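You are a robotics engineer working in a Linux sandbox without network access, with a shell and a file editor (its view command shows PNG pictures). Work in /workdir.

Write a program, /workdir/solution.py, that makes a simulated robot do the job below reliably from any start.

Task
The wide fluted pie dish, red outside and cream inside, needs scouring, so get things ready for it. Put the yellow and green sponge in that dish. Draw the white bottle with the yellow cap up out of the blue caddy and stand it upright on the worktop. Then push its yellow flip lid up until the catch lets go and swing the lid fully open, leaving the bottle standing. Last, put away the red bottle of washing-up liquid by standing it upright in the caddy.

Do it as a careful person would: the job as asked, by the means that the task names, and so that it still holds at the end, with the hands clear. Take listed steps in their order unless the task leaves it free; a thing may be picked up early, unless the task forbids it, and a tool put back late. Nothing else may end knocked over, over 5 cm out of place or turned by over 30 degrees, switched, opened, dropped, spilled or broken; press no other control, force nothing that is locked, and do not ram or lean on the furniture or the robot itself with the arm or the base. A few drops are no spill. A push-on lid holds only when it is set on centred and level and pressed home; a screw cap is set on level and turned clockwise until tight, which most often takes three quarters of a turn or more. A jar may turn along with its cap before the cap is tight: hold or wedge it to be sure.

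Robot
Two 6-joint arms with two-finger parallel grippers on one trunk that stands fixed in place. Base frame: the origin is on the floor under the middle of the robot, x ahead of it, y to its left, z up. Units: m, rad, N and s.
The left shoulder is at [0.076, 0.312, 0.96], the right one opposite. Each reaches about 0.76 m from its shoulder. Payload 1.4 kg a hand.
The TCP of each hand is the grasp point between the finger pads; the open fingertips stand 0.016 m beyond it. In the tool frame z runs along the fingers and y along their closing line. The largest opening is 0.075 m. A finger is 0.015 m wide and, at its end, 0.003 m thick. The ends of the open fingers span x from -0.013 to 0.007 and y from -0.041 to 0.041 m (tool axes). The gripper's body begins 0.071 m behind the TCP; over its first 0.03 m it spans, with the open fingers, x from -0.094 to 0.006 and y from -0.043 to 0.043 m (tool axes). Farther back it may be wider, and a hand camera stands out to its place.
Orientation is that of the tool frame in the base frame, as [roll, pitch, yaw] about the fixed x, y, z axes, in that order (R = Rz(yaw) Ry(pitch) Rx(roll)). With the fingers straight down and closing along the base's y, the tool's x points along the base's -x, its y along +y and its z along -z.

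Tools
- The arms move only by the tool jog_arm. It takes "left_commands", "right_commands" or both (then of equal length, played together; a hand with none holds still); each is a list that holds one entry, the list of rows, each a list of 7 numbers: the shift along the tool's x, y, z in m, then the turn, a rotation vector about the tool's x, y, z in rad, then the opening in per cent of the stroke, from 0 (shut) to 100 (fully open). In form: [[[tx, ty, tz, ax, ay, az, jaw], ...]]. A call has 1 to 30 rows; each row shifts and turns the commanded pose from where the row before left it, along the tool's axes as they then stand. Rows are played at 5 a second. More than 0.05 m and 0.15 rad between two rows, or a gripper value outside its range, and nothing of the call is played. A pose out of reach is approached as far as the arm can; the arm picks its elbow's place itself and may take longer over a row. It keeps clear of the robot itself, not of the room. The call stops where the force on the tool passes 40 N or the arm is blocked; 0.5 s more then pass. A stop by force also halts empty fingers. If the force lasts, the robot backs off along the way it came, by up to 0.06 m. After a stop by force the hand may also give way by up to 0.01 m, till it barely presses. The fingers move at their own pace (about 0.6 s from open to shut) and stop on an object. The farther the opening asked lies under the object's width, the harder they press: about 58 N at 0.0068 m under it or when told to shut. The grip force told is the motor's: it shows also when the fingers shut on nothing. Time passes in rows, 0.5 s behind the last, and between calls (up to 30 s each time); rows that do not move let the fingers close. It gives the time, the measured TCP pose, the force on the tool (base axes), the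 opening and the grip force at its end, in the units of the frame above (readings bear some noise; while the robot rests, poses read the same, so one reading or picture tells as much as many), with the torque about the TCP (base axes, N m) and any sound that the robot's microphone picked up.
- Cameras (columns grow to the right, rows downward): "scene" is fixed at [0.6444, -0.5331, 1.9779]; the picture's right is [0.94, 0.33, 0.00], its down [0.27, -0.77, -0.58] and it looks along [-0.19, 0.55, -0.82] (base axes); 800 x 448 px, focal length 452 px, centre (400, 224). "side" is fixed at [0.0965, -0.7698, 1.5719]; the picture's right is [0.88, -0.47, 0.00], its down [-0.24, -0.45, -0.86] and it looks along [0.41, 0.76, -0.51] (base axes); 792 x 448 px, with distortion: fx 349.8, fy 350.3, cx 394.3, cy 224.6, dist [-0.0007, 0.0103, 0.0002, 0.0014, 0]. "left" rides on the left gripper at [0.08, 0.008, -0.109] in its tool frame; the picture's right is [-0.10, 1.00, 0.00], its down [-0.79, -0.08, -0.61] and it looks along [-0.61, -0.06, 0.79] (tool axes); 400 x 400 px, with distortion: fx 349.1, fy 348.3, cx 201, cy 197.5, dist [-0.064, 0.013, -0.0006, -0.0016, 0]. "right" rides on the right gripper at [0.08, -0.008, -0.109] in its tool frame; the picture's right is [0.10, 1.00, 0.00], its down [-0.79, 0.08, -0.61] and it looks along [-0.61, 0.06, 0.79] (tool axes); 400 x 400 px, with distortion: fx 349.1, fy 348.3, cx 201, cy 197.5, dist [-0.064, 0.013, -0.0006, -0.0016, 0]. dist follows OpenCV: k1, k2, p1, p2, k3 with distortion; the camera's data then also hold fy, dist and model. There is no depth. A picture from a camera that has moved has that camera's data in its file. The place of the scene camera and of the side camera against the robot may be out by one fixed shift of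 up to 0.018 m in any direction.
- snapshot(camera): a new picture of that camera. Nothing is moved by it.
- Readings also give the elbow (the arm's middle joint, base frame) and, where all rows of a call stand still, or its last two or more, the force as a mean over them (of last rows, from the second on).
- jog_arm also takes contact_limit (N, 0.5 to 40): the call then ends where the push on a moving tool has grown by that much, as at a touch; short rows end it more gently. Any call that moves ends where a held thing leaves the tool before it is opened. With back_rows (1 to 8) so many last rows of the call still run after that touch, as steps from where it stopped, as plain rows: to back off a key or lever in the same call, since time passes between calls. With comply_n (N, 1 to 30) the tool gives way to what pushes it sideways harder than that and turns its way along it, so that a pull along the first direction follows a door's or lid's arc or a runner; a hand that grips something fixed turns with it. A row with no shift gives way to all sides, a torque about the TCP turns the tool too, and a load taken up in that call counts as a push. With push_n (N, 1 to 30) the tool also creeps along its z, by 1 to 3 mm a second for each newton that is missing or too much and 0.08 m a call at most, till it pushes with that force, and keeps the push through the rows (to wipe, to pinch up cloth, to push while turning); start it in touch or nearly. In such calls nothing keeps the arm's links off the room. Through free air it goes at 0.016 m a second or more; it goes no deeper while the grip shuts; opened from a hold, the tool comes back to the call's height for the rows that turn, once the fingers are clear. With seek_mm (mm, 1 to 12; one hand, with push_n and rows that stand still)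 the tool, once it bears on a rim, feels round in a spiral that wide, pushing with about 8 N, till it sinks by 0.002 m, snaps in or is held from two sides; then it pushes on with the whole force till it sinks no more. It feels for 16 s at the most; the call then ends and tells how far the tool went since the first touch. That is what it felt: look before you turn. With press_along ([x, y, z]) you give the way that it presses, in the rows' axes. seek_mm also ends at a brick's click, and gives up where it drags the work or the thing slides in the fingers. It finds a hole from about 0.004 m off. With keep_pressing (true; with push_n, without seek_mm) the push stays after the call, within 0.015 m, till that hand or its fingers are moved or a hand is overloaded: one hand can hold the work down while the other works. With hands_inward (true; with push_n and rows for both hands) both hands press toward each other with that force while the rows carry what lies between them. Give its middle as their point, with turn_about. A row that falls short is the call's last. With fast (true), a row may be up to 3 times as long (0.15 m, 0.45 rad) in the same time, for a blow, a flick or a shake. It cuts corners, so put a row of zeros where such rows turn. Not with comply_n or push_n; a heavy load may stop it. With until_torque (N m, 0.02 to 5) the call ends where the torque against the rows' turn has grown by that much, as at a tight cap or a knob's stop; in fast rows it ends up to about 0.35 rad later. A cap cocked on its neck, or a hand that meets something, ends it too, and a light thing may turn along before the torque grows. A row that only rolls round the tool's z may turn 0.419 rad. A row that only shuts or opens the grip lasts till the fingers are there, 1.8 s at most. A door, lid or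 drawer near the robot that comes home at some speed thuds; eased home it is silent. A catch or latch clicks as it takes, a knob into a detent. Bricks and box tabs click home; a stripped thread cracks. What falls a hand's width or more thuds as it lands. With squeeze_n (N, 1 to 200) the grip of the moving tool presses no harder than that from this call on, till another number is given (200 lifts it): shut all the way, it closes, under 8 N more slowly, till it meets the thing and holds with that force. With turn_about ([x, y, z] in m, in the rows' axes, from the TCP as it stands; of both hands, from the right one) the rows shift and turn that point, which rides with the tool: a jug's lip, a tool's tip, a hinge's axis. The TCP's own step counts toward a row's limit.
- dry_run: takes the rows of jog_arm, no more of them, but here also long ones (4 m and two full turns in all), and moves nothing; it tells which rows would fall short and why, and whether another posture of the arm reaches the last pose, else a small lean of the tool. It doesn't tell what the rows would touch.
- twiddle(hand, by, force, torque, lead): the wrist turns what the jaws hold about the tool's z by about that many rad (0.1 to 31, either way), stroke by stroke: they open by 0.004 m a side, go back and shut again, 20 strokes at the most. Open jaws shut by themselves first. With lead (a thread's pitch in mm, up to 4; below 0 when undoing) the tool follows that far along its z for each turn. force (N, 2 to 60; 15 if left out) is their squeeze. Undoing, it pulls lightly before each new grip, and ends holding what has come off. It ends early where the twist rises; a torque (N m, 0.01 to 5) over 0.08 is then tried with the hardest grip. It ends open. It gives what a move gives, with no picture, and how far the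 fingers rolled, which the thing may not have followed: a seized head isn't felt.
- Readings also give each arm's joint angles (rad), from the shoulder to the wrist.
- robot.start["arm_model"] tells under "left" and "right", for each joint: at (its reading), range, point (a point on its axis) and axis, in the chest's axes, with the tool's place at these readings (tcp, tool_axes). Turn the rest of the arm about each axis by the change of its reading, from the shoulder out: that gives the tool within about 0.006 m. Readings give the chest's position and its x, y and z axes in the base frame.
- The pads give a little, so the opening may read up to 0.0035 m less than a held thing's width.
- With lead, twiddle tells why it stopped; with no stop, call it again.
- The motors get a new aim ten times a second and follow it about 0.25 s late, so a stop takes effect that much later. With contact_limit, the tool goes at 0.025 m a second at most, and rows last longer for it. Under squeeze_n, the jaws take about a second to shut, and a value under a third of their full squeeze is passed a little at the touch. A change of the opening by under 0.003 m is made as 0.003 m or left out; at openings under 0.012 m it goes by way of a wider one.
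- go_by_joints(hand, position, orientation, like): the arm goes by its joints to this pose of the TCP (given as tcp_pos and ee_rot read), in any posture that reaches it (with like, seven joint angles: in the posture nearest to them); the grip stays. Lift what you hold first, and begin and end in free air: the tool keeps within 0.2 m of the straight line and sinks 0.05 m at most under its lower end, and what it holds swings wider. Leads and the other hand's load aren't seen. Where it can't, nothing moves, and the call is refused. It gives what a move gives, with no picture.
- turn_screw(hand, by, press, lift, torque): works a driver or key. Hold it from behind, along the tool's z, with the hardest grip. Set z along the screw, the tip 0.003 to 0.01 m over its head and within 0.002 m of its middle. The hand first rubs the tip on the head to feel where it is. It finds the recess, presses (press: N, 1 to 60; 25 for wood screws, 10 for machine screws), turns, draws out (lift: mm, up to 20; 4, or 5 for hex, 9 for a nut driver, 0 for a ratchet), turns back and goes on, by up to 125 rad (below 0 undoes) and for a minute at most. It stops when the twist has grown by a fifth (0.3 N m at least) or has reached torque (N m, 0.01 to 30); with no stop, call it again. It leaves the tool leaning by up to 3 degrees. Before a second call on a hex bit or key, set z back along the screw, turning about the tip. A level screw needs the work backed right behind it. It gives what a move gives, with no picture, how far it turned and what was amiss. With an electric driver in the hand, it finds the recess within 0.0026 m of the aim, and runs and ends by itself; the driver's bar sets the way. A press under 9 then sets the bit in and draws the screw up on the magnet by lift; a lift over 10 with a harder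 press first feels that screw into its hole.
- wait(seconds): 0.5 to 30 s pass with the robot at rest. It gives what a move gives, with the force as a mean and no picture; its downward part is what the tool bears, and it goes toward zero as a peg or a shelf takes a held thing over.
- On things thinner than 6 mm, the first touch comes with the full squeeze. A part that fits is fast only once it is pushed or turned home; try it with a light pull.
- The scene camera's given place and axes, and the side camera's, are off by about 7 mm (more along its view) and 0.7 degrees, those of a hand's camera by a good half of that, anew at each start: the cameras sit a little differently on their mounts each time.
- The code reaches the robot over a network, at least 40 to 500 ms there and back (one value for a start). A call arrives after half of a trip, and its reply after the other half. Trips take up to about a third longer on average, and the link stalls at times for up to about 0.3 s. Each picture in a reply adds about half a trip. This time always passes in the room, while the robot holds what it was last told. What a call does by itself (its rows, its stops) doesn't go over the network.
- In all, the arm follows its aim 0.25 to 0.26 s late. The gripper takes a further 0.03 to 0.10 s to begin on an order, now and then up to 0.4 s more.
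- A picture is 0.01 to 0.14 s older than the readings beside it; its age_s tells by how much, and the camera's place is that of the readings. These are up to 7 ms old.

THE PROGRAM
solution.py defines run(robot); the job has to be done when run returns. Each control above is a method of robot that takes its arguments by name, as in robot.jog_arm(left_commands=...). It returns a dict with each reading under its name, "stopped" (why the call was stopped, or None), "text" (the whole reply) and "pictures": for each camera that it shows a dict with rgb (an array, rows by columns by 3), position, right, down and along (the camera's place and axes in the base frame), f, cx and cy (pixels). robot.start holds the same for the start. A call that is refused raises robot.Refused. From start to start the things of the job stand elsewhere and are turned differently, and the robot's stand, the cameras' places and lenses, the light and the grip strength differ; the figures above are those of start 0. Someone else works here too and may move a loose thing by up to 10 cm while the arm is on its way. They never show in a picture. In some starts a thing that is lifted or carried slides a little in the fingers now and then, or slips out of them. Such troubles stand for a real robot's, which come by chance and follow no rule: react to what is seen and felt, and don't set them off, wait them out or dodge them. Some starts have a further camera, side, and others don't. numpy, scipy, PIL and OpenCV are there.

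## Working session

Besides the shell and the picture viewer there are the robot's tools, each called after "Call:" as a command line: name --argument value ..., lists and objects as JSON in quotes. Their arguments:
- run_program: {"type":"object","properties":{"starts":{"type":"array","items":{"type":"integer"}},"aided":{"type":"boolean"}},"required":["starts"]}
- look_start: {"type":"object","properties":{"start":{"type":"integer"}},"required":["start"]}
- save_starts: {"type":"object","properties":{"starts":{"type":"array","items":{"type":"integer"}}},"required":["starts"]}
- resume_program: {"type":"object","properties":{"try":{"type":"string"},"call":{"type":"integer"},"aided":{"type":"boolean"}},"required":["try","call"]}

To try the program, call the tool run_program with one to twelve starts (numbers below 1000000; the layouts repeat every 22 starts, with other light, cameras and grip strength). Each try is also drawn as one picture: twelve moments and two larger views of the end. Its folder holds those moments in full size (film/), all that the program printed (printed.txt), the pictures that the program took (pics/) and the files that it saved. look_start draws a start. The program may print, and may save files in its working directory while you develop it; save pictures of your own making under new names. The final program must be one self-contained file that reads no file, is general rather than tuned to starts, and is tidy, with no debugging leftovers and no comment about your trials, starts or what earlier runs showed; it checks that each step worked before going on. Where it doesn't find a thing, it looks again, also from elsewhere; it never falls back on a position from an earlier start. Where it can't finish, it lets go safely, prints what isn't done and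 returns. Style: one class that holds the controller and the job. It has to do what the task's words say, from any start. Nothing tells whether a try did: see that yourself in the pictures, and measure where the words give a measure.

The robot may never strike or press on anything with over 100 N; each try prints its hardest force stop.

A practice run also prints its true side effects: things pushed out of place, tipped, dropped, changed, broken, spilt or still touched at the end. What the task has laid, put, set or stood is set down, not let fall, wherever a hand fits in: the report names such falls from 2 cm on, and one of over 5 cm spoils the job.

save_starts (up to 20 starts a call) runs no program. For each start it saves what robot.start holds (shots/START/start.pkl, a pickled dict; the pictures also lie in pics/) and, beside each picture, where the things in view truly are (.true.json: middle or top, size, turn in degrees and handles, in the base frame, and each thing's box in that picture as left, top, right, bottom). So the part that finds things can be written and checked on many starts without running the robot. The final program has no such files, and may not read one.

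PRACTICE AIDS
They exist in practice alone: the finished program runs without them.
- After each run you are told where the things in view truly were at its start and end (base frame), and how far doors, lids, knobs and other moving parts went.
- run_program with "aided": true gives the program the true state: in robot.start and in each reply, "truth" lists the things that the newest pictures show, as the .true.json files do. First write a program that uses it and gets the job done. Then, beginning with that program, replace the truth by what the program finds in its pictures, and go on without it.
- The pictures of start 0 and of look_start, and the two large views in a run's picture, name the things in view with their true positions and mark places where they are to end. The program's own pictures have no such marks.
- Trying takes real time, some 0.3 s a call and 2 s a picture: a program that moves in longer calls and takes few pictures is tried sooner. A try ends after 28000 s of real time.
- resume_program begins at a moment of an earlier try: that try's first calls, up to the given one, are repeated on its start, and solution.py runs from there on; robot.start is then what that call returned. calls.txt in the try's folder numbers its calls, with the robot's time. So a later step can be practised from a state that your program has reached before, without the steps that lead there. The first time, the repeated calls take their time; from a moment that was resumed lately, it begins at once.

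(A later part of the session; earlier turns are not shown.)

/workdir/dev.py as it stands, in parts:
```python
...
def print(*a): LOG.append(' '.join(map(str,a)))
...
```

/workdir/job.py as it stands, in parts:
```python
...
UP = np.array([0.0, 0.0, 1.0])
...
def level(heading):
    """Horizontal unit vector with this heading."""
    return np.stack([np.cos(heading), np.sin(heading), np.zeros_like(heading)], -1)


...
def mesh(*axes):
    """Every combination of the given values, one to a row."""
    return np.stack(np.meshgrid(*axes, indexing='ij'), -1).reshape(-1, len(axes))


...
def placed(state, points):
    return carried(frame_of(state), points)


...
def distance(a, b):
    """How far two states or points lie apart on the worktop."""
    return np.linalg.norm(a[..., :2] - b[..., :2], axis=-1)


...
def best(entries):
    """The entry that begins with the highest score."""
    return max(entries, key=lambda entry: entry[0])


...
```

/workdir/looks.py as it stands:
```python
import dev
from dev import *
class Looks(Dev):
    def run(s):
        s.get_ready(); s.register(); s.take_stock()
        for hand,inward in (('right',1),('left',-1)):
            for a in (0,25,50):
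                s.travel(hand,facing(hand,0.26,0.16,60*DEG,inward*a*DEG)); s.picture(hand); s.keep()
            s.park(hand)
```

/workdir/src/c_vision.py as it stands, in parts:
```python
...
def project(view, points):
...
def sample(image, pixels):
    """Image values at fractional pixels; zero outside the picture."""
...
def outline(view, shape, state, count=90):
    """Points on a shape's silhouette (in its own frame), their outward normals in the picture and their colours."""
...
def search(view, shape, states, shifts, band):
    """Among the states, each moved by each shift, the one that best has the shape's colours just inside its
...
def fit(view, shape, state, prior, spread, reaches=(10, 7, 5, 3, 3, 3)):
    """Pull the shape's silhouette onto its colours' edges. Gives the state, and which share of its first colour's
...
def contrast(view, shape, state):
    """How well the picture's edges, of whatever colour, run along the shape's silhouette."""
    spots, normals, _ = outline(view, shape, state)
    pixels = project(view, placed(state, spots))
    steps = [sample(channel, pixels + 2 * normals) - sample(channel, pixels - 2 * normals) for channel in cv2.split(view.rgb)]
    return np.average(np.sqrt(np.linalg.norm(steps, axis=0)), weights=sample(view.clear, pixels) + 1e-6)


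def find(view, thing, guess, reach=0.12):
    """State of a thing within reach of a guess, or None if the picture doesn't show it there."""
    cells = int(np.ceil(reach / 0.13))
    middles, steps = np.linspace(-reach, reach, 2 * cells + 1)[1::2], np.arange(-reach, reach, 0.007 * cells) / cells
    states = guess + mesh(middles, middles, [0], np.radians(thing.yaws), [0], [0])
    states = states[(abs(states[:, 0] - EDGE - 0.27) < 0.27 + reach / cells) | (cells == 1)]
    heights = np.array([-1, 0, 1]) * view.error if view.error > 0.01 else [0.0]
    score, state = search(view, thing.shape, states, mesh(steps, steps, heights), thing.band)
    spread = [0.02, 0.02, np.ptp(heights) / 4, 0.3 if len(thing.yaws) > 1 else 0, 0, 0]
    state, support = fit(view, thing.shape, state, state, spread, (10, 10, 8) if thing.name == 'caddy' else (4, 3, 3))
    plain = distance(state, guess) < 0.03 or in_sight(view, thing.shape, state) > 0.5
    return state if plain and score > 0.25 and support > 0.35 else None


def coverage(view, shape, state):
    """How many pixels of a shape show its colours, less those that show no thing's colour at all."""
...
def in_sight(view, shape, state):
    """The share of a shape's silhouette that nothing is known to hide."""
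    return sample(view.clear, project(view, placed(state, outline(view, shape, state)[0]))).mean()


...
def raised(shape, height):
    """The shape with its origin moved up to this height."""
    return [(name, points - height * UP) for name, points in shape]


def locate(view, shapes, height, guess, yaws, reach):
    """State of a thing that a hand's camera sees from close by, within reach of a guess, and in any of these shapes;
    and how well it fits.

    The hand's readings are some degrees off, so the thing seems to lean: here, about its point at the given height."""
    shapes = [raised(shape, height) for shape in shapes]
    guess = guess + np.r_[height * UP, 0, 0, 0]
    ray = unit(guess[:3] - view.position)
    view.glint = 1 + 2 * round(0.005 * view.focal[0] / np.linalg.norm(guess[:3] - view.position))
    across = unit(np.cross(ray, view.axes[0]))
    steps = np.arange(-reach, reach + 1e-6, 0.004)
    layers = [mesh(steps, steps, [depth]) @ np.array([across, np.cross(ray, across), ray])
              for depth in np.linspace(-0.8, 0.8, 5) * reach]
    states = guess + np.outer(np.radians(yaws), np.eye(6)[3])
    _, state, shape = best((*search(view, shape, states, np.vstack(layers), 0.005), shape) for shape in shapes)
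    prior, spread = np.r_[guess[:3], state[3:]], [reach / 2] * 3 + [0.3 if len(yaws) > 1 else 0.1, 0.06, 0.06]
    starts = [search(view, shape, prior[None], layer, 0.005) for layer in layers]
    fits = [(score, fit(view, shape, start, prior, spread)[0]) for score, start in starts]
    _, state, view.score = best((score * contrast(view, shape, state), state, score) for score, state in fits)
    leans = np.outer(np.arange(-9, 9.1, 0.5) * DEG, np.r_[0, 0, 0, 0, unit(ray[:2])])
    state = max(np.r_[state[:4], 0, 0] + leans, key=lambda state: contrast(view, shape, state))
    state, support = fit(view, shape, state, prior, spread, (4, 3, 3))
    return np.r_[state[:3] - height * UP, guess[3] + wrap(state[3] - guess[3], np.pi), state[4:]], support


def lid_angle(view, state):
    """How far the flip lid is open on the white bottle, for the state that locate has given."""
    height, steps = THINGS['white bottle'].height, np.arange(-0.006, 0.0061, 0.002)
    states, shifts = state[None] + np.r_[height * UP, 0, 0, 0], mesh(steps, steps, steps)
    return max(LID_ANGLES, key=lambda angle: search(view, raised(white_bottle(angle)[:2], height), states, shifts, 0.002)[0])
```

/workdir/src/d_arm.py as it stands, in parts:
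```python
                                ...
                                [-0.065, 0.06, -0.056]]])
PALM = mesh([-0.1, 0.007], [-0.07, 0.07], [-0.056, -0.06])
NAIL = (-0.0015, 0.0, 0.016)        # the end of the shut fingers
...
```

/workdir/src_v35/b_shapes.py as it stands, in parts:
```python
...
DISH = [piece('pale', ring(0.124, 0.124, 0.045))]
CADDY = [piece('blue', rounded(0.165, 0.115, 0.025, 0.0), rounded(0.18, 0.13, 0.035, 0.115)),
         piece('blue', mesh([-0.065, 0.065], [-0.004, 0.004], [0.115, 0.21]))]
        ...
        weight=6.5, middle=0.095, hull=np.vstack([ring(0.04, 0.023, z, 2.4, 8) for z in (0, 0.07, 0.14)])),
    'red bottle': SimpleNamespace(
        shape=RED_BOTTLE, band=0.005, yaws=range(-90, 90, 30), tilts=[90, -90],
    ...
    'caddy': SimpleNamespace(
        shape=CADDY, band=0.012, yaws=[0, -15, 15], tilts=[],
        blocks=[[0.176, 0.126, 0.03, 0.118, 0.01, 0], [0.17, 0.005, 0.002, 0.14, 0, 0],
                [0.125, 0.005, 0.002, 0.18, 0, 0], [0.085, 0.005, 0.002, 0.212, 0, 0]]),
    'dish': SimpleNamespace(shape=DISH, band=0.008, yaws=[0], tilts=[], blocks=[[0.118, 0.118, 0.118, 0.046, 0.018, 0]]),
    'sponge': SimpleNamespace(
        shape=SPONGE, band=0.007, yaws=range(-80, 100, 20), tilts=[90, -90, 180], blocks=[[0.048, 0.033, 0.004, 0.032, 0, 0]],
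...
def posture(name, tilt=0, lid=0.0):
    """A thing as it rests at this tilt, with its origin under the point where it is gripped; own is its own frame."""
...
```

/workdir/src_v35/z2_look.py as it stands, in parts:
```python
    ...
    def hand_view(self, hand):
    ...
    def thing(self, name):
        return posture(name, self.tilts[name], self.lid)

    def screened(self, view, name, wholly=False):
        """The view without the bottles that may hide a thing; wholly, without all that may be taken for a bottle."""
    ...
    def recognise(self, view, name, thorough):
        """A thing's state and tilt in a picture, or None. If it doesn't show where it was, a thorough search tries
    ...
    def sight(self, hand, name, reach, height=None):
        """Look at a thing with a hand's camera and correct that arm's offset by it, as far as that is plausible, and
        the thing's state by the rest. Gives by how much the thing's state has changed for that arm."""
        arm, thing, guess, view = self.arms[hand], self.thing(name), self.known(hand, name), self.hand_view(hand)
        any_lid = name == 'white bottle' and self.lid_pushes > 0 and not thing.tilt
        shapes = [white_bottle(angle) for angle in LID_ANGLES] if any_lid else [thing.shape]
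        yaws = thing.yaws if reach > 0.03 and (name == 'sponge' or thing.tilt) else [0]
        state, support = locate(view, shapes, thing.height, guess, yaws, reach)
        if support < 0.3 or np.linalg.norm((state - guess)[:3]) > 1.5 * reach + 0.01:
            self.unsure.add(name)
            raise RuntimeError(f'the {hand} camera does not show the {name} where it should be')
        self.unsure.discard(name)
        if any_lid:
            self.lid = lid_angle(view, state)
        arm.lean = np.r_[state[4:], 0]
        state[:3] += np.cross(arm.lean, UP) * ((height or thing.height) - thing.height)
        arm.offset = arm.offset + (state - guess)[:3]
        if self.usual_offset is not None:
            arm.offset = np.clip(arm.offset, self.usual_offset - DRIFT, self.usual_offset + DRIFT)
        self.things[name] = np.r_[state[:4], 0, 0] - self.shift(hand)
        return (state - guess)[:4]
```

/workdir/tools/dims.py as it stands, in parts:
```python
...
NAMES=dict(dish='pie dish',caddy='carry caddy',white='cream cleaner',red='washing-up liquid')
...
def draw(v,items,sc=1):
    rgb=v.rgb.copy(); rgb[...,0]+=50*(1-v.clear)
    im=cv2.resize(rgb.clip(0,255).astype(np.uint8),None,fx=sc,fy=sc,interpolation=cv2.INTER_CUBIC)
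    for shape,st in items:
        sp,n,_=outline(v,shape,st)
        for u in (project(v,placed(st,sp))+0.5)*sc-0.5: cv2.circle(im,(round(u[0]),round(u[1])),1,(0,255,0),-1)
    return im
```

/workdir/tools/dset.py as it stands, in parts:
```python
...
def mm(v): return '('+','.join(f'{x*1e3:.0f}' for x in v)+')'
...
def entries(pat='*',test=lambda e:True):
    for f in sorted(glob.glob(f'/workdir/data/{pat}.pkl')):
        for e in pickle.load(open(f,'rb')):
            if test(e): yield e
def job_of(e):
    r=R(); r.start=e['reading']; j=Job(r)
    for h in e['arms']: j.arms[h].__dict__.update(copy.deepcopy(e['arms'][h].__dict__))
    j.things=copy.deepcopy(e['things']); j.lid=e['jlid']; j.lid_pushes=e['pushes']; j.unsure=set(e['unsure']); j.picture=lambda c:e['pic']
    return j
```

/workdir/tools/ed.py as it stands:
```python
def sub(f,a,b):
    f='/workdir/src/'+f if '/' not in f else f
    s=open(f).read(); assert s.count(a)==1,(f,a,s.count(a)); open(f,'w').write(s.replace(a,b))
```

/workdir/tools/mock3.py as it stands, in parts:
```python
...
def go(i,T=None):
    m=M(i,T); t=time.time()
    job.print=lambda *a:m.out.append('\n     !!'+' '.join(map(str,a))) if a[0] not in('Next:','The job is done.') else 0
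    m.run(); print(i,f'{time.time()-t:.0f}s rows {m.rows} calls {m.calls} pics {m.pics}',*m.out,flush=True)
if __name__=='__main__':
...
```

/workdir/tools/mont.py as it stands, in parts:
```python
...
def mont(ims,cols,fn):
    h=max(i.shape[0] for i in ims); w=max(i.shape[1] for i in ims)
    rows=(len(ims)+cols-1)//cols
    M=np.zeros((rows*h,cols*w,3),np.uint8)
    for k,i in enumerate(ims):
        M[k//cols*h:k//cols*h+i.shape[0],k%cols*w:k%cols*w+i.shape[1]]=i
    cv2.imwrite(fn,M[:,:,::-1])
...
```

```bash
cd /workdir && python3 - <<'EOF'
import sys; sys.path.insert(0,'tools')
from ed import sub
sub('c_vision.py','''    heights = np.array([-1, 0, 1]) * view.error if view.error > 0.01 else [0.0]
    score, state = search(view, thing.shape, states, mesh(steps, steps, heights), thing.band)
    spread = [0.02, 0.02, np.ptp(heights) / 4, 0.3 if len(thing.yaws) > 1 else 0, 0, 0]
    state, support = fit(view, thing.shape, state, state, spread, (10, 10, 8) if thing.name == 'caddy' else (4, 3, 3))
    plain = distance(state, guess) < 0.03 or in_sight(view, thing.shape, state) > 0.5
    return state if plain and score > 0.25 and support > 0.35 else None
''','''    if view.error > 0.01:
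        _, state = search(view, thing.shape, states, mesh(steps, steps, [-view.error, 0, view.error]), 0.008)
        state, quality = locate(view, [thing.shape], thing.height, state, [0], 0.04)
        state, sound = state * [1, 1, 1, 1, 0, 0], quality > 0.3
        view.q = quality
    else:
        score, state = search(view, thing.shape, states, mesh(steps, steps, [0]), thing.band)
        spread = [0.02, 0.02, 0, 0.3 if len(thing.yaws) > 1 else 0, 0, 0]
        state, support = fit(view, thing.shape, state, state, spread, (10, 10, 8) if thing.name == 'caddy' else (4, 3, 3))
        sound = score > 0.25 and support > 0.35
    return state if sound and (distance(state, guess) < 0.03 or in_sight(view, thing.shape, state) > 0.5) else None
''')
sub('c_vision.py',"_, state, view.score = best(","_, state, score = best(")
sub('c_vision.py',"np.pi), state[4:]], support","np.pi), state[4:]], score * support")
sub('z2_look.py',"state, support = locate(","state, quality = locate(")
sub('z2_look.py',"if support < 0.3 or np","if quality < 0.14 or np")
sub('d_arm.py',"[-0.056, -0.06])","[-0.064, -0.07])")
sub('b_shapes.py',"shape=CADDY, band=0.012, yaws=[0, -15, 15], tilts=[],","shape=CADDY, band=0.012, yaws=[0, -15, 15], tilts=[], height=0.1,")
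sub('b_shapes.py',"""    'dish': SimpleNamespace(shape=DISH, band=0.008, yaws=[0], tilts=[], blocks""","""    'dish': SimpleNamespace(
        shape=DISH, band=0.008, yaws=[0], tilts=[], height=0.045, blocks""")
EOF
python3 tools/build.py; cd tools; export OMP_NUM_THREADS=1; python3 mkset.py ../runs/036* > /dev/null
cat > lf2.py <<'EOF'
"""lf2.py PAT NAMES [thorough]: replay every wide hand search (look_for views) for the things"""
from dset import *
of=job.find; ims=[]; rng=np.random.default_rng(1)
def f2(v,th,g,*a):
    r=of(v,th,g,*a); got.append((th,r,v.q)); return r
job.find=f2
for e in entries(sys.argv[1],lambda e:e['cam']!='scene' and 'name' not in e and e['call']>5):
  for name in sys.argv[2].split(','):
    name=dict(s='sponge',w='white bottle',r='red bottle',c='caddy',d='dish')[name]
    j=job_of(e); h=e['cam']; T=e['T']; got=[]
    if name not in T or len(j.things)<5: continue
    j.unsure={name}; j.things[name]=j.things[name]+np.r_[level(rng.uniform(0,7))*rng.uniform(0,0.1),0,0,0]
    v=j.hand_view(h); v.position,v.error=v.position-j.arms[h].offset,0.025; t=time.time()
    true=T[name]-np.r_[j.arms[h].offset,0,0,0]; vis=job.in_sight(j.screened(v,name),job.posture(name,0,j.lid).shape,true)
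    r=j.recognise(j.screened(v,name),name,len(sys.argv)>3)
    if r is None and vis<0.4: continue
    print(len(ims),e['run'],e['call'],h[0],name[0],f'vis {vis:.2f}',None if r is None else (mm((r[0]-true)[:3]),r[1]),[(th.tilt,round(float(q),2),None if s is None else round(float(coverage(v,th.shape,s)))) for th,s,q in got],f'{time.time()-t:.0f}s',flush=True)
    im=draw(v,[] if r is None else [(job.posture(name,r[1],j.lid).shape,r[0])],1); im=cv2.resize(im,None,fx=0.55,fy=0.55,interpolation=cv2.INTER_AREA); cv2.putText(im,str(len(ims)),(5,210),0,0.7,(255,0,255),2); ims.append(im)
mont(ims,8,f'/workdir/view/p{sys.argv[2][0]}.png')
EOF
timeout 550 python3 lf2.py '03*' r > /tmp/a.txt & timeout 550 python3 lf2.py '03*' w > /tmp/b.txt; wait; cat /tmp/a.txt /tmp/b.txt
```

```text
0 035_start24 114 r r vis 1.00 ('(3,-1,-8)', 0) [(0, 0.58, 8221)] 2s
1 035_start30 79 r r vis 0.71 None [(0, 0.27, None)] 2s
2 035_start30 95 r r vis 0.74 None [(0, 0.02, None)] 2s
3 035_start30 214 l r vis 0.41 ('(47,-50,-18)', 0) [(0, 0.49, 889)] 1s
4 036_start1 11 r r vis 0.55 None [(0, 0.01, None)] 2s
5 036_start1 13 r r vis 0.79 None [(0, 0.15, None)] 2s
6 036_start1 22 l r vis 0.89 ('(-4,-20,8)', 0) [(0, 0.42, 3193)] 2s
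7 036_start12 11 r r vis 1.00 None [(0, 0.26, None)] 2s
8 036_start12 13 r r vis 0.42 None [(0, 0.21, None)] 2s
9 036_start12 22 l r vis 0.93 ('(9,-18,20)', 0) [(0, 0.4, 1889)] 2s
10 036_start19 11 r r vis 0.57 None [(0, 0.09, None)] 1s
11 036_start19 13 r r vis 0.76 ('(-3,7,-8)', 0) [(0, 0.4, 5651)] 1s
12 036_start19 20 l r vis 0.49 None [(0, 0.08, None)] 1s
13 036_start19 22 l r vis 1.00 None [(0, 0.26, None)] 1s
14 036_start3 11 r r vis 0.62 None [(0, 0.27, None)] 2s
15 036_start3 13 r r vis 0.72 ('(24,18,-15)', 0) [(0, 0.31, 8726)] 2s
16 036_start3 22 l r vis 0.93 ('(-5,3,-9)', 0) [(0, 0.55, 2980)] 1s
17 036_start5 11 r r vis 1.00 ('(0,-1,7)', 0) [(0, 0.46, 9964)] 2s
18 036_start5 22 l r vis 1.00 ('(-5,-36,35)', 0) [(0, 0.48, 2612)] 1s
19 036_start8 11 r r vis 0.75 None [(0, 0.11, None)] 2s
20 036_start8 13 r r vis 0.47 None [(0, 0.2, None)] 2s
21 036_start8 22 l r vis 1.00 ('(3,-6,5)', 0) [(0, 0.49, 3042)] 1s
0 033_start34 125 r w vis 0.85 ('(1,-0,20)', 0) [(0, 0.8, 6170)] 1s
1 033_start34 135 r w vis 0.83 ('(1,-0,20)', 0) [(0, 0.66, 5947)] 1s
2 035_start30 208 r w vis 0.85 ('(5,-2,-9)', 0) [(0, 0.68, 13773)] 1s
3 035_start30 214 l w vis 1.00 ('(-1,-2,7)', 0) [(0, 0.63, 4780)] 1s
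4 035_start30 217 l w vis 0.43 None [(0, 0.0, None)] 1s
5 036_start1 15 r w vis 1.00 None [(0, 0.1, None)] 1s
6 036_start1 18 l w vis 0.66 None [(0, 0.08, None)] 1s
7 036_start1 20 l w vis 0.55 None [(0, 0.02, None)] 1s
8 036_start12 15 r w vis 1.00 ('(73,72,24)', 0) [(0, 0.41, 2531)] 1s
9 036_start12 18 l w vis 0.44 None [(0, 0.0, None)] 1s
10 036_start12 20 l w vis 0.67 ('(30,-14,3)', 0) [(0, 0.31, 4882)] 1s
11 036_start19 13 r w vis 0.41 None [(0, 0.0, None)] 1s
12 036_start19 15 r w vis 1.00 ('(14,13,5)', 0) [(0, 0.77, 2891)] 1s
13 036_start19 18 l w vis 0.53 None [(0, 0.0, None)] 1s
14 036_start19 20 l w vis 0.88 ('(0,6,4)', 0) [(0, 0.87, 6675)] 1s
15 036_start3 15 r w vis 1.00 ('(65,84,16)', 0) [(0, 0.53, 1856)] 1s
16 036_start3 18 l w vis 0.69 ('(78,-20,-20)', 0) [(0, 0.58, 4098)] 1s
17 036_start5 15 r w vis 0.50 None [(0, 0.0, None)] 1s
18 036_start5 18 l w vis 0.40 None [(0, 0.0, None)] 1s
19 036_start5 20 l w vis 0.78 ('(-8,-10,21)', 0) [(0, 0.82, 5346)] 1s
20 036_start8 13 r w vis 0.50 ('(21,-1,-7)', 0) [(0, 0.58, 1992)] 1s
21 036_start8 15 r w vis 0.47 None [(0, 0.15, None)] 1s
22 036_start8 20 l w vis 1.00 ('(-2,0,2)', 0) [(0, 0.9, 4449)] 1s
```

View /workdir/view/pr.png

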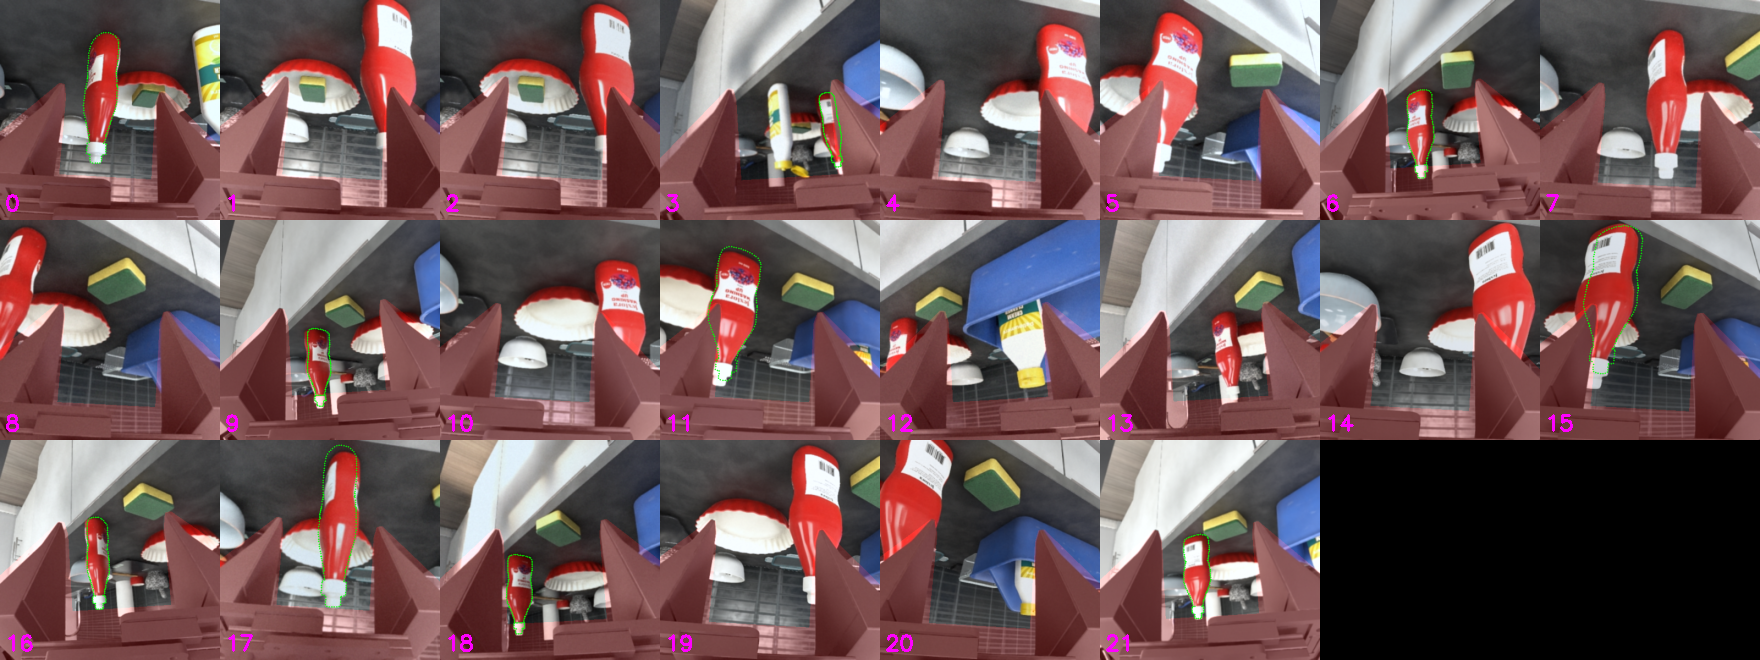

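View /workdir/view/pw.png

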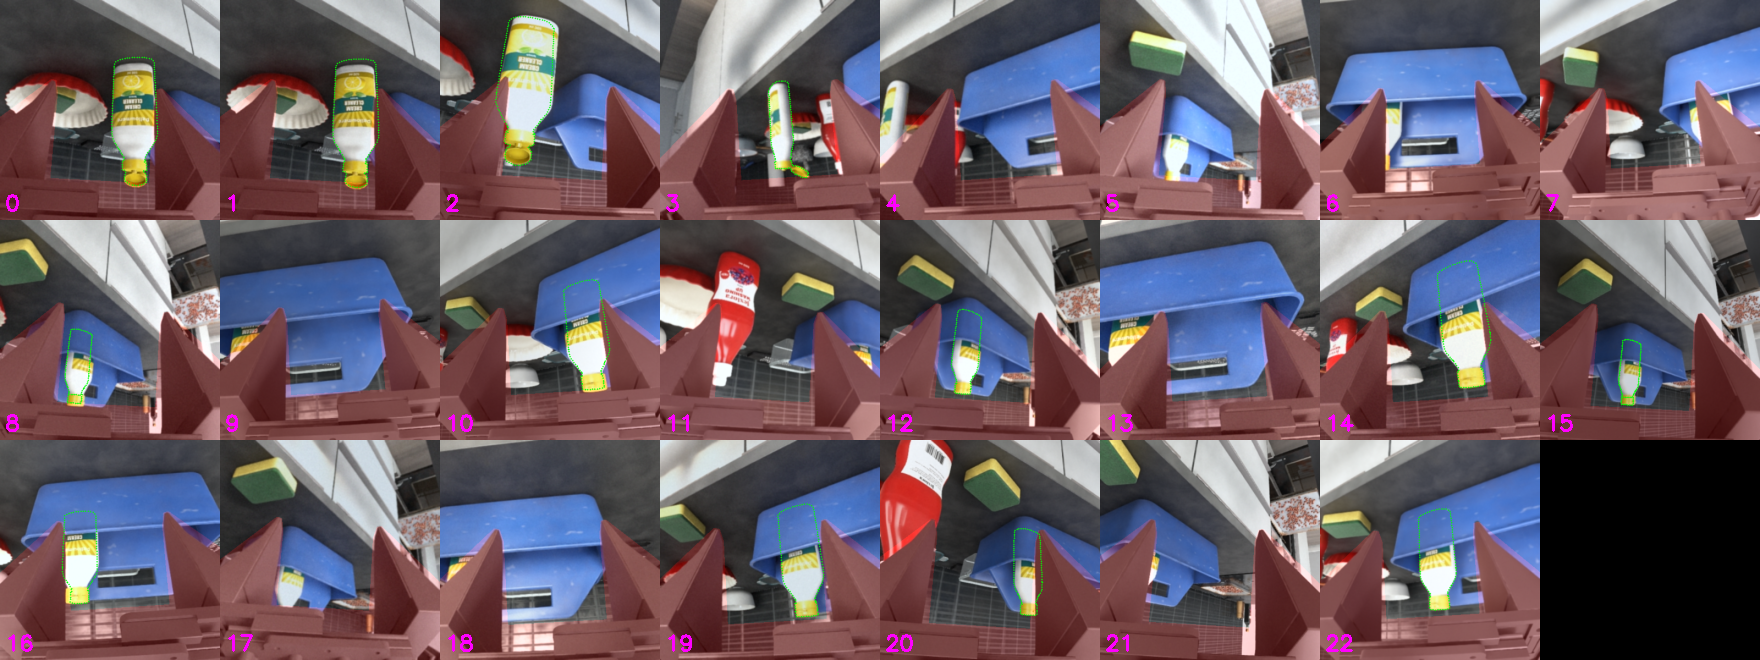

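```bash
cd /workdir && python3 - <<'EOF'
import sys; sys.path.insert(0,'tools')
from ed import sub
sub('c_vision.py','''        _, state = search(view, thing.shape, states, mesh(steps, steps, [-view.error, 0, view.error]), 0.008)
        state, quality = locate(view, [thing.shape], thing.height, state, [0], 0.04)
''','''        lift, shifts = np.r_[thing.height * UP, 0, 0, 0], mesh(steps, steps, np.linspace(-view.error, view.error, 5))
        _, state = search(view, raised(thing.shape, thing.height), states + lift, shifts, 0.007)
        state, quality = locate(view, [thing.shape], thing.height, state - lift, [0], 0.05)
''')
EOF
sed -i 's/facing(hand,0.26,0.16,60\*DEG,inward\*a\*DEG)/facing(hand,0.26,0.22,35*DEG,inward*a*DEG)/' looks.py; python3 tools/build.py
```

```text
(no output)
```

Call:
run_program --starts '[1,5,12,19]' --aided true

```text
start 1: the program ran to its end; ended at 42 s after 23 calls; force stops 0; side effects: none; picture: runs/037_start1/film.png
truly, at the start (base frame, m): sponge middle [0.412, -0.03, 0.939]; pie dish middle [0.653, -0.165, 0.945], turned -88.0 degrees; cream cleaner middle [0.541, 0.198, 1.03], turned -90.0 degrees; main worktop top [0.74, -0.06, 0.923], turned -90.0 degrees; cream cleaner flip lid middle [0.541, 0.198, 1.137], turned to -0.0 degrees (shut 0.0, open 150.0); washing-up liquid middle [0.421, -0.188, 1.035], turned -99.0 degrees; carry caddy middle [0.6, 0.288, 1.028], turned -90.0 degrees; grey-blue bowl middle [0.55, -0.502, 0.965], turned -90.0 degrees; cutlery drawer middle [0.575, 0.499, 0.718], slid to 0.0 (shut 0.0, open 0.42)
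truly, at the end (base frame, m): sponge middle [0.412, -0.03, 0.939]; pie dish middle [0.653, -0.165, 0.945], turned -88.0 degrees; cream cleaner middle [0.541, 0.198, 1.03], turned -90.0 degrees; main worktop top [0.74, -0.06, 0.923], turned -90.0 degrees; cream cleaner flip lid middle [0.541, 0.198, 1.137], turned to -0.0 degrees (shut 0.0, open 150.0); washing-up liquid middle [0.421, -0.188, 1.035], turned -99.0 degrees; carry caddy middle [0.6, 0.288, 1.028], turned -90.0 degrees; grey-blue bowl middle [0.55, -0.502, 0.965], turned -90.0 degrees
truly, parts that move: cream cleaner flip lid turns from 0 (shut) to 150 (open) degrees: -0 at the start, -0 to -0 on the way, -0 at the end; cutlery drawer slides from 0 (shut) to 420 (open) mm: 0 at the start, 0 to 0 on the way, 0 at the end

start 5: the program ran to its end; ended at 48 s after 23 calls; force stops 0; side effects: none; picture: runs/037_start5/film.png
truly, at the start (base frame, m): sponge middle [0.414, -0.078, 0.939]; pie dish middle [0.684, -0.297, 0.945], turned 107.0 degrees; cream cleaner middle [0.541, 0.134, 1.03], turned -90.0 degrees; main worktop top [0.74, -0.16, 0.923], turned -90.0 degrees; cream cleaner flip lid middle [0.541, 0.134, 1.137], turned to -0.0 degrees (shut 0.0, open 150.0); washing-up liquid middle [0.429, -0.289, 1.035], turned 172.0 degrees; carry caddy middle [0.6, 0.224, 1.028], turned -90.0 degrees; grey-blue bowl middle [0.55, -0.566, 0.965], turned -90.0 degrees; cutlery drawer middle [0.575, 0.399, 0.718], slid to 0.0 (shut 0.0, open 0.42)
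truly, at the end (base frame, m): sponge middle [0.414, -0.078, 0.939]; pie dish middle [0.684, -0.297, 0.945], turned 107.0 degrees; cream cleaner middle [0.541, 0.134, 1.03], turned -90.0 degrees; main worktop top [0.74, -0.16, 0.923], turned -90.0 degrees; cream cleaner flip lid middle [0.541, 0.134, 1.137], turned to -0.0 degrees (shut 0.0, open 150.0); washing-up liquid middle [0.429, -0.289, 1.035], turned 172.0 degrees; carry caddy middle [0.6, 0.224, 1.028], turned -90.0 degrees; grey-blue bowl middle [0.55, -0.566, 0.965], turned -90.0 degrees
truly, parts that move: cream cleaner flip lid turns from 0 (shut) to 150 (open) degrees: -0 at the start, -0 to -0 on the way, -0 at the end; cutlery drawer slides from 0 (shut) to 420 (open) mm: 0 at the start, 0 to 0 on the way, 0 at the end

start 12: the program ran to its end; ended at 42 s after 23 calls; force stops 0; side effects: none; picture: runs/037_start12/film.png
truly, at the start (base frame, m): sponge middle [0.441, -0.105, 0.939]; pie dish middle [0.652, -0.14, 0.945], turned -174.0 degrees; cream cleaner middle [0.505, 0.15, 1.03], turned -90.0 degrees; main worktop top [0.74, -0.16, 0.923], turned -90.0 degrees; cream cleaner flip lid middle [0.505, 0.15, 1.137], turned to -0.0 degrees (shut 0.0, open 150.0); washing-up liquid middle [0.454, -0.269, 1.035], turned 164.0 degrees; carry caddy middle [0.564, 0.24, 1.028], turned -90.0 degrees; grey-blue bowl middle [0.514, -0.55, 0.965], turned -90.0 degrees
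truly, at the end (base frame, m): sponge middle [0.441, -0.105, 0.939]; pie dish middle [0.652, -0.14, 0.945], turned -174.0 degrees; cream cleaner middle [0.505, 0.15, 1.03], turned -90.0 degrees; main worktop top [0.74, -0.16, 0.923], turned -90.0 degrees; cream cleaner flip lid middle [0.505, 0.15, 1.137], turned to -0.0 degrees (shut 0.0, open 150.0); washing-up liquid middle [0.454, -0.269, 1.035], turned 164.0 degrees; carry caddy middle [0.564, 0.24, 1.028], turned -90.0 degrees; grey-blue bowl middle [0.514, -0.55, 0.965], turned -90.0 degrees
truly, parts that move: cream cleaner flip lid turns from 0 (shut) to 150 (open) degrees: -0 at the start, -0 to -0 on the way, -0 at the end; cutlery drawer slides from 0 (shut) to 420 (open) mm: 0 at the start, 0 to 0 on the way, 0 at the end

start 19: the program ran to its end; ended at 47 s after 23 calls; force stops 0; side effects: none; picture: runs/037_start19/film.png
truly, at the start (base frame, m): sponge middle [0.453, -0.027, 0.939]; pie dish middle [0.644, -0.247, 0.945], turned 0.0 degrees; cream cleaner middle [0.478, 0.15, 1.03], turned -90.0 degrees; main worktop top [0.74, -0.16, 0.923], turned -90.0 degrees; cream cleaner flip lid middle [0.478, 0.15, 1.137], turned to -0.0 degrees (shut 0.0, open 150.0); washing-up liquid middle [0.467, -0.177, 1.035], turned -92.0 degrees; carry caddy middle [0.537, 0.24, 1.028], turned -90.0 degrees; grey-blue bowl middle [0.487, -0.55, 0.965], turned -90.0 degrees
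truly, at the end (base frame, m): sponge middle [0.453, -0.027, 0.939]; pie dish middle [0.644, -0.247, 0.945], turned 0.0 degrees; cream cleaner middle [0.478, 0.15, 1.03], turned -90.0 degrees; main worktop top [0.74, -0.16, 0.923], turned -90.0 degrees; cream cleaner flip lid middle [0.478, 0.15, 1.137], turned to -0.0 degrees (shut 0.0, open 150.0); washing-up liquid middle [0.467, -0.177, 1.035], turned -92.0 degrees; carry caddy middle [0.537, 0.24, 1.028], turned -90.0 degrees; grey-blue bowl middle [0.487, -0.55, 0.965], turned -90.0 degrees
truly, parts that move: cream cleaner flip lid turns from 0 (shut) to 150 (open) degrees: -0 at the start, -0 to -0 on the way, -0 at the end; cutlery drawer slides from 0 (shut) to 420 (open) mm: 0 at the start, 0 to 0 on the way, 0 at the end; oven function knob turns from 0 (shut) to 315 (open) degrees: 135 at the start, 135 to 135 on the way, 135 at the end
```

```bash
cd /workdir/tools; export OMP_NUM_THREADS=1; python3 mkset.py ../runs/037* > /dev/null; timeout 550 python3 lf2.py '037*' r,w > /tmp/a.txt & timeout 550 python3 lf2.py '03[356]*' s,c,d > /tmp/b.txt; wait; cat /tmp/a.txt; cut -c1-110 /tmp/b.txt
```

```text
0 037_start1 13 r w vis 1.00 None [(0, 0.03, None)] 1s
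1 037_start1 15 r w vis 1.00 None [(0, 0.2, None)] 1s
2 037_start1 18 l w vis 0.69 ('(-6,-1,5)', 0) [(0, 0.61, 5688)] 1s
3 037_start1 20 l w vis 0.60 ('(-3,-6,11)', 0) [(0, 0.66, 6861)] 1s
4 037_start1 22 l r vis 0.87 ('(-28,27,16)', 0) [(0, 0.5, 3290)] 2s
5 037_start12 11 r r vis 0.45 ('(-4,-6,20)', 0) [(0, 0.57, 8208)] 3s
6 037_start12 13 r w vis 0.94 ('(12,6,34)', 0) [(0, 0.84, 2994)] 1s
0 033_start34 125 r s vis 0.72 None [(0, 0.2, None)] 2s
1 033_start34 125 r d vis 0.72 ('(-9,-0,38)', 0) [(0, 0.34, 4755)] 1s
2 035_start24 114 r s vis 0.55 ('(46,13,-29)', 0) [(0, 0.44, 1596)] 2s
3 035_start30 79 r s vis 1.00 None [(0, 0.28, None)] 2s
4 035_start30 79 r d vis 0.60 ('(-11,-4,-9)', 0) [(0, 0.59, 7322)] 1s
5 035_start30 95 r s vis 1.00 ('(45,-6,-37)', 0) [(0, 0.54, 1933)] 2s
6 035_start30 95 r d vis 0.68 ('(-12,-4,-9)', 0) [(0, 0.65, 6607)] 0s
7 035_start30 131 r s vis 1.00 ('(27,-5,-28)', 0) [(0, 0.4, 1963)] 1s
8 035_start30 131 r d vis 0.86 ('(-13,-0,-9)', 0) [(0, 0.7, 7191)] 0s
9 035_start30 162 r s vis 1.00 ('(27,-4,-28)', 0) [(0, 0.54, 1999)] 2s
10 035_start30 162 r d vis 0.83 ('(-15,-2,-8)', 0) [(0, 0.73, 6570)] 1s
11 035_start30 211 r s vis 1.00 ('(37,-2,-33)', 0) [(0, 0.55, 1956)] 2s
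12 035_start30 211 r d vis 0.84 ('(-13,0,-9)', 0) [(0, 0.69, 6234)] 1s
13 035_start30 217 l c vis 0.49 None [(0, 0.02, None)] 2s
14 035_start30 220 r c vis 0.61 None [(0, 0.19, None)] 1s
15 035_start30 223 l c vis 0.60 None [(0, 0.02, None)] 2s
16 036_start1 13 r s vis 1.00 ('(19,9,12)', 0) [(0, 0.61, 5445)] 2s
17 036_start1 15 r s vis 1.00 ('(6,11,7)', 0) [(0, 0.56, 6172)] 2s
18 036_start1 15 r c vis 0.44 None [(0, 0.13, None)] 1s
19 036_start1 18 l c vis 0.63 None [(0, 0.13, None)] 2s
20 036_start1 20 l s vis 0.87 ('(1,-11,1)', 0) [(0, 0.54, 4054)] 2s
21 036_start1 20 l d vis 0.51 None [(0, 0.39, None)] 0s
22 036_start1 22 l s vis 0.99 ('(2,-18,5)', 0) [(0, 0.6, 3657)] 1s
23 036_start1 22 l d vis 0.49 None [(0, 0.28, None)] 0s
24 036_start12 11 r s vis 0.43 ('(44,9,4)', 0) [(0, 0.32, 3283)] 2s
25 036_start12 13 r s vis 1.00 ('(19,11,10)', 0) [(0, 0.83, 5854)] 2s
26 036_start12 13 r d vis 0.54 ('(-28,-11,41)', 0) [(0, 0.39, 5616)] 0s
27 036_start12 15 r s vis 0.59 ('(12,19,10)', 0) [(0, 0.62, 5837)] 2s
28 036_start12 15 r c vis 0.64 None [(0, 0.14, None)] 2s
29 036_start12 18 l c vis 0.51 None [(0, 0.0, None)] 2s
30 036_start12 20 l s vis 0.85 ('(15,-26,10)', 0) [(0, 0.45, 3079)] 2s
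31 036_start12 20 l d vis 0.55 None [(0, 0.28, None)] 1s
32 036_start12 22 l s vis 1.00 ('(5,-23,11)', 0) [(0, 0.6, 2757)] 3s
33 036_start12 22 l d vis 0.56 None [(0, 0.26, None)] 0s
34 036_start19 11 r d vis 0.66 ('(-15,1,13)', 0) [(0, 0.53, 9423)] 0s
35 036_start19 13 r s vis 1.00 ('(10,13,-2)', 0) [(0, 0.86, 4515)] 2s
36 036_start19 15 r s vis 1.00 ('(6,12,-6)', 0) [(0, 0.79, 4946)] 2s
37 036_start19 15 r c vis 0.51 None [(0, 0.16, None)] 1s
38 036_start19 18 l c vis 0.49 None [(0, 0.2, None)] 2s
39 036_start19 20 l s vis 0.74 ('(21,-15,5)', 0) [(0, 0.52, 3213)] 1s
40 036_start19 22 l s vis 0.83 ('(8,-12,-3)', 0) [(0, 0.68, 3961)] 1s
41 036_start3 13 r s vis 1.00 ('(16,12,-0)', 0) [(0, 0.82, 4805)] 1s
42 036_start3 15 r s vis 1.00 ('(16,18,4)', 0) [(0, 0.86, 5302)] 1s
43 036_start3 15 r c vis 0.47 None [(0, 0.13, None)] 1s
44 036_start3 18 l c vis 0.52 None [(0, 0.29, None)] 2s
45 036_start3 20 l s vis 0.92 ('(1,-11,-17)', 0) [(0, 0.81, 4264)] 2s
46 036_start3 20 l d vis 0.66 ('(6,-11,-23)', 0) [(0, 0.59, 2897)] 1s
47 036_start3 22 l s vis 0.94 ('(5,-8,-16)', 0) [(0, 0.86, 4029)] 2s
48 036_start5 13 r s vis 1.00 ('(11,20,6)', 0) [(0, 0.83, 6118)] 1s
49 036_start5 13 r c vis 0.44 None [(0, 0.03, None)] 1s
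50 036_start5 15 r s vis 0.97 ('(5,24,0)', 0) [(0, 0.83, 7018)] 2s
51 036_start5 15 r c vis 0.54 None [(0, 0.14, None)] 1s
52 036_start5 18 l c vis 0.50 None [(0, 0.08, None)] 1s
53 036_start5 20 l s vis 0.94 ('(5,-22,20)', 0) [(0, 0.63, 3845)] 1s
54 036_start5 22 l s vis 1.00 ('(1,-33,20)', 0) [(0, 0.69, 3250)] 1s
55 036_start5 22 l d vis 0.73 None [(0, 0.22, None)] 0s
56 036_start8 11 r d vis 0.55 ('(-1,-7,-11)', 0) [(0, 0.53, 9099)] 0s
57 036_start8 13 r s vis 0.88 ('(6,4,-13)', 0) [(0, 0.81, 6333)] 2s
58 036_start8 15 r s vis 0.54 None [(0, 0.46, None)] 2s
59 036_start8 15 r c vis 0.51 None [(0, 0.04, None)] 1s
60 036_start8 18 l c vis 0.49 None [(0, 0.19, None)] 2s
61 036_start8 20 l s vis 0.68 ('(5,-8,-0)', 0) [(0, 0.56, 3276)] 2s
62 036_start8 22 l s vis 0.69 ('(10,-16,-2)', 0) [(0, 0.48, 2942)] 2s
63 036_start8 22 l d vis 0.52 None [(0, 0.42, None)] 1sTraceback (most recent call last):
  File "/workdir/tools/lf2.py", line 15, in <module>
    r=j.recognise(j.screened(v,name),name,len(sys.argv)>3)
  File "/workdir/job.py", line 1025, in recognise
    found = [(find(view, self.thing(name), guess), self.tilts[name])]
              ~~~~^^^^^^^^^^^^^^^^^^^^^^^^^^^^^^^
  File "/workdir/tools/lf2.py", line 5, in f2
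    r=of(v,th,g,*a); got.append((th,r,v.q)); return r
  File "/workdir/job.py", line 443, in find
    state, quality = locate(view, [thing.shape], thing.height, state - lift, [0], 0.05)
                     ~~~~~~^^^^^^^^^^^^^^^^^^^^^^^^^^^^^^^^^^^^^^^^^^^^^^^^^^^^^^^^^^^^
  File "/workdir/job.py", line 503, in locate
    state = max(np.r_[state[:4], 0, 0] + leans, key=lambda state: contrast(view, shape, state))
  File "/workdir/job.py", line 503, in <lambda>
    state = max(np.r_[state[:4], 0, 0] + leans, key=lambda state: contrast(view, shape, state))
                                                                  ~~~~~~~~^^^^^^^^^^^^^^^^^^^^
  File "/workdir/job.py", line 431, in contrast
    return np.average(np.sqrt(np.linalg.norm(steps, axis=0)), weights=sample(view.clear, pixels) + 1e-6)
           ~~~~~~~~~~^^^^^^^^^^^^^^^^^^^^^^^^^^^^^^^^^^^^^^^^^^^^^^^^^^^^^^^^^^^^^^^^^^^^^^^^^^^^^^^^^^^
    raise ZeroDivisionError(
        "Weights sum to zero, can't be normalized")
ZeroDivisionError: Weights sum to zero, can't be normalized
```

```bash
cd /workdir && python3 - <<'EOF'
import sys; sys.path.insert(0,'tools')
from ed import sub
sub('c_vision.py','''    steps = [sample(channel, pixels + 2 * normals) - sample(channel, pixels - 2 * normals) for channel in cv2.split(view.rgb)]
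    return np.average(np.sqrt(np.linalg.norm(steps, axis=0)), weights=sample(view.clear, pixels) + 1e-6)
''','''    steps = [sample(plane, pixels + 2 * normals) - sample(plane, pixels - 2 * normals) for plane in cv2.split(view.rgb)]
    seen = sample(view.clear, pixels)
    return np.sqrt(np.linalg.norm(steps, axis=0)) @ seen / max(seen.sum(), 1)
''')
sub('c_vision.py','''    return sample(view.clear, project(view, placed(state, outline(view, shape, state)[0]))).mean()
''','''    seen = sample(view.clear, project(view, placed(state, outline(view, shape, state)[0])))
    return seen.sum() / max(len(seen), 1)
''')
EOF
python3 tools/build.py; cd tools;  export OMP_NUM_THREADS=1; timeout 570 python3 lf2.py '037*' r,w > /tmp/a.txt & timeout 570 python3 lf2.py '035*' w,r 1 > /tmp/b.txt; wait; cat /tmp/a.txt; cut -c1-170 /tmp/b.txt
```

```text
0 037_start1 13 r w vis 1.00 None [(0, 0.03, None)] 1s
1 037_start1 15 r w vis 1.00 None [(0, 0.2, None)] 1s
2 037_start1 18 l w vis 0.69 ('(-6,-1,5)', 0) [(0, 0.61, 5688)] 1s
3 037_start1 20 l w vis 0.60 ('(-3,-6,11)', 0) [(0, 0.66, 6861)] 2s
4 037_start1 22 l r vis 0.87 ('(-28,27,16)', 0) [(0, 0.5, 3290)] 3s
5 037_start12 11 r r vis 0.45 ('(-4,-6,20)', 0) [(0, 0.57, 8208)] 2s
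6 037_start12 13 r w vis 0.94 ('(12,6,34)', 0) [(0, 0.84, 2994)] 1s
7 037_start12 15 r w vis 0.92 ('(-4,-4,38)', 0) [(0, 0.84, 2658)] 1s
8 037_start12 18 l w vis 0.53 ('(-1,2,16)', 0) [(0, 0.87, 6343)] 1s
9 037_start12 20 l w vis 0.59 ('(-3,-4,14)', 0) [(0, 0.84, 6162)] 1s
10 037_start12 22 l r vis 1.00 ('(-13,7,30)', 0) [(0, 0.52, 1968)] 2s
11 037_start19 11 r r vis 0.52 ('(-1,1,5)', 0) [(0, 0.68, 8125)] 3s
12 037_start19 13 r r vis 0.47 None [(0, 0.7, None)] 3s
13 037_start19 13 r w vis 0.81 ('(-0,1,12)', 0) [(0, 0.82, 3425)] 1s
14 037_start19 15 r w vis 0.88 ('(6,11,7)', 0) [(0, 0.84, 2735)] 1s
15 037_start19 18 l w vis 0.43 None [(0, 0.89, None)] 2s
16 037_start19 20 l r vis 0.64 ('(12,-8,28)', 0) [(0, 0.47, 3949)] 2s
17 037_start19 20 l w vis 0.56 ('(-5,-0,8)', 0) [(0, 0.8, 7130)] 2s
18 037_start19 22 l r vis 0.88 None [(0, 0.26, None)] 2s
19 037_start5 13 r w vis 1.00 None [(0, 0.13, None)] 1s
20 037_start5 15 r w vis 0.85 ('(68,57,23)', 0) [(0, 0.44, 1660)] 1s
21 037_start5 18 l w vis 0.60 ('(-11,-2,25)', 0) [(0, 0.81, 5762)] 1s
22 037_start5 20 l w vis 0.64 ('(-5,-13,29)', 0) [(0, 0.75, 5389)] 1s
23 037_start5 22 l r vis 1.00 None [(0, 0.23, None)] 2s
0 035_start24 114 r w vis 0.35 ('(119,54,23)', 90) [(0, 0.09, None), (0, 0.03, None), (90, 0.48, 1524), (-90, 0.38, -7916)] 28s
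1 035_start24 114 r r vis 1.00 ('(-1,-1,-7)', 0) [(0, 0.37, 7482), (0, 0.23, None), (90, 0.34, 795), (-90, 0.01, None)] 51s
2 035_start30 79 r r vis 0.71 None [(0, 0.14, None), (0, 0.1, None), (90, 0.22, None), (-90, 0.08, None)] 101s
3 035_start30 95 r r vis 0.74 None [(0, 0.22, None), (0, 0.08, None), (90, 0.2, None), (-90, 0.12, None)] 107s
```

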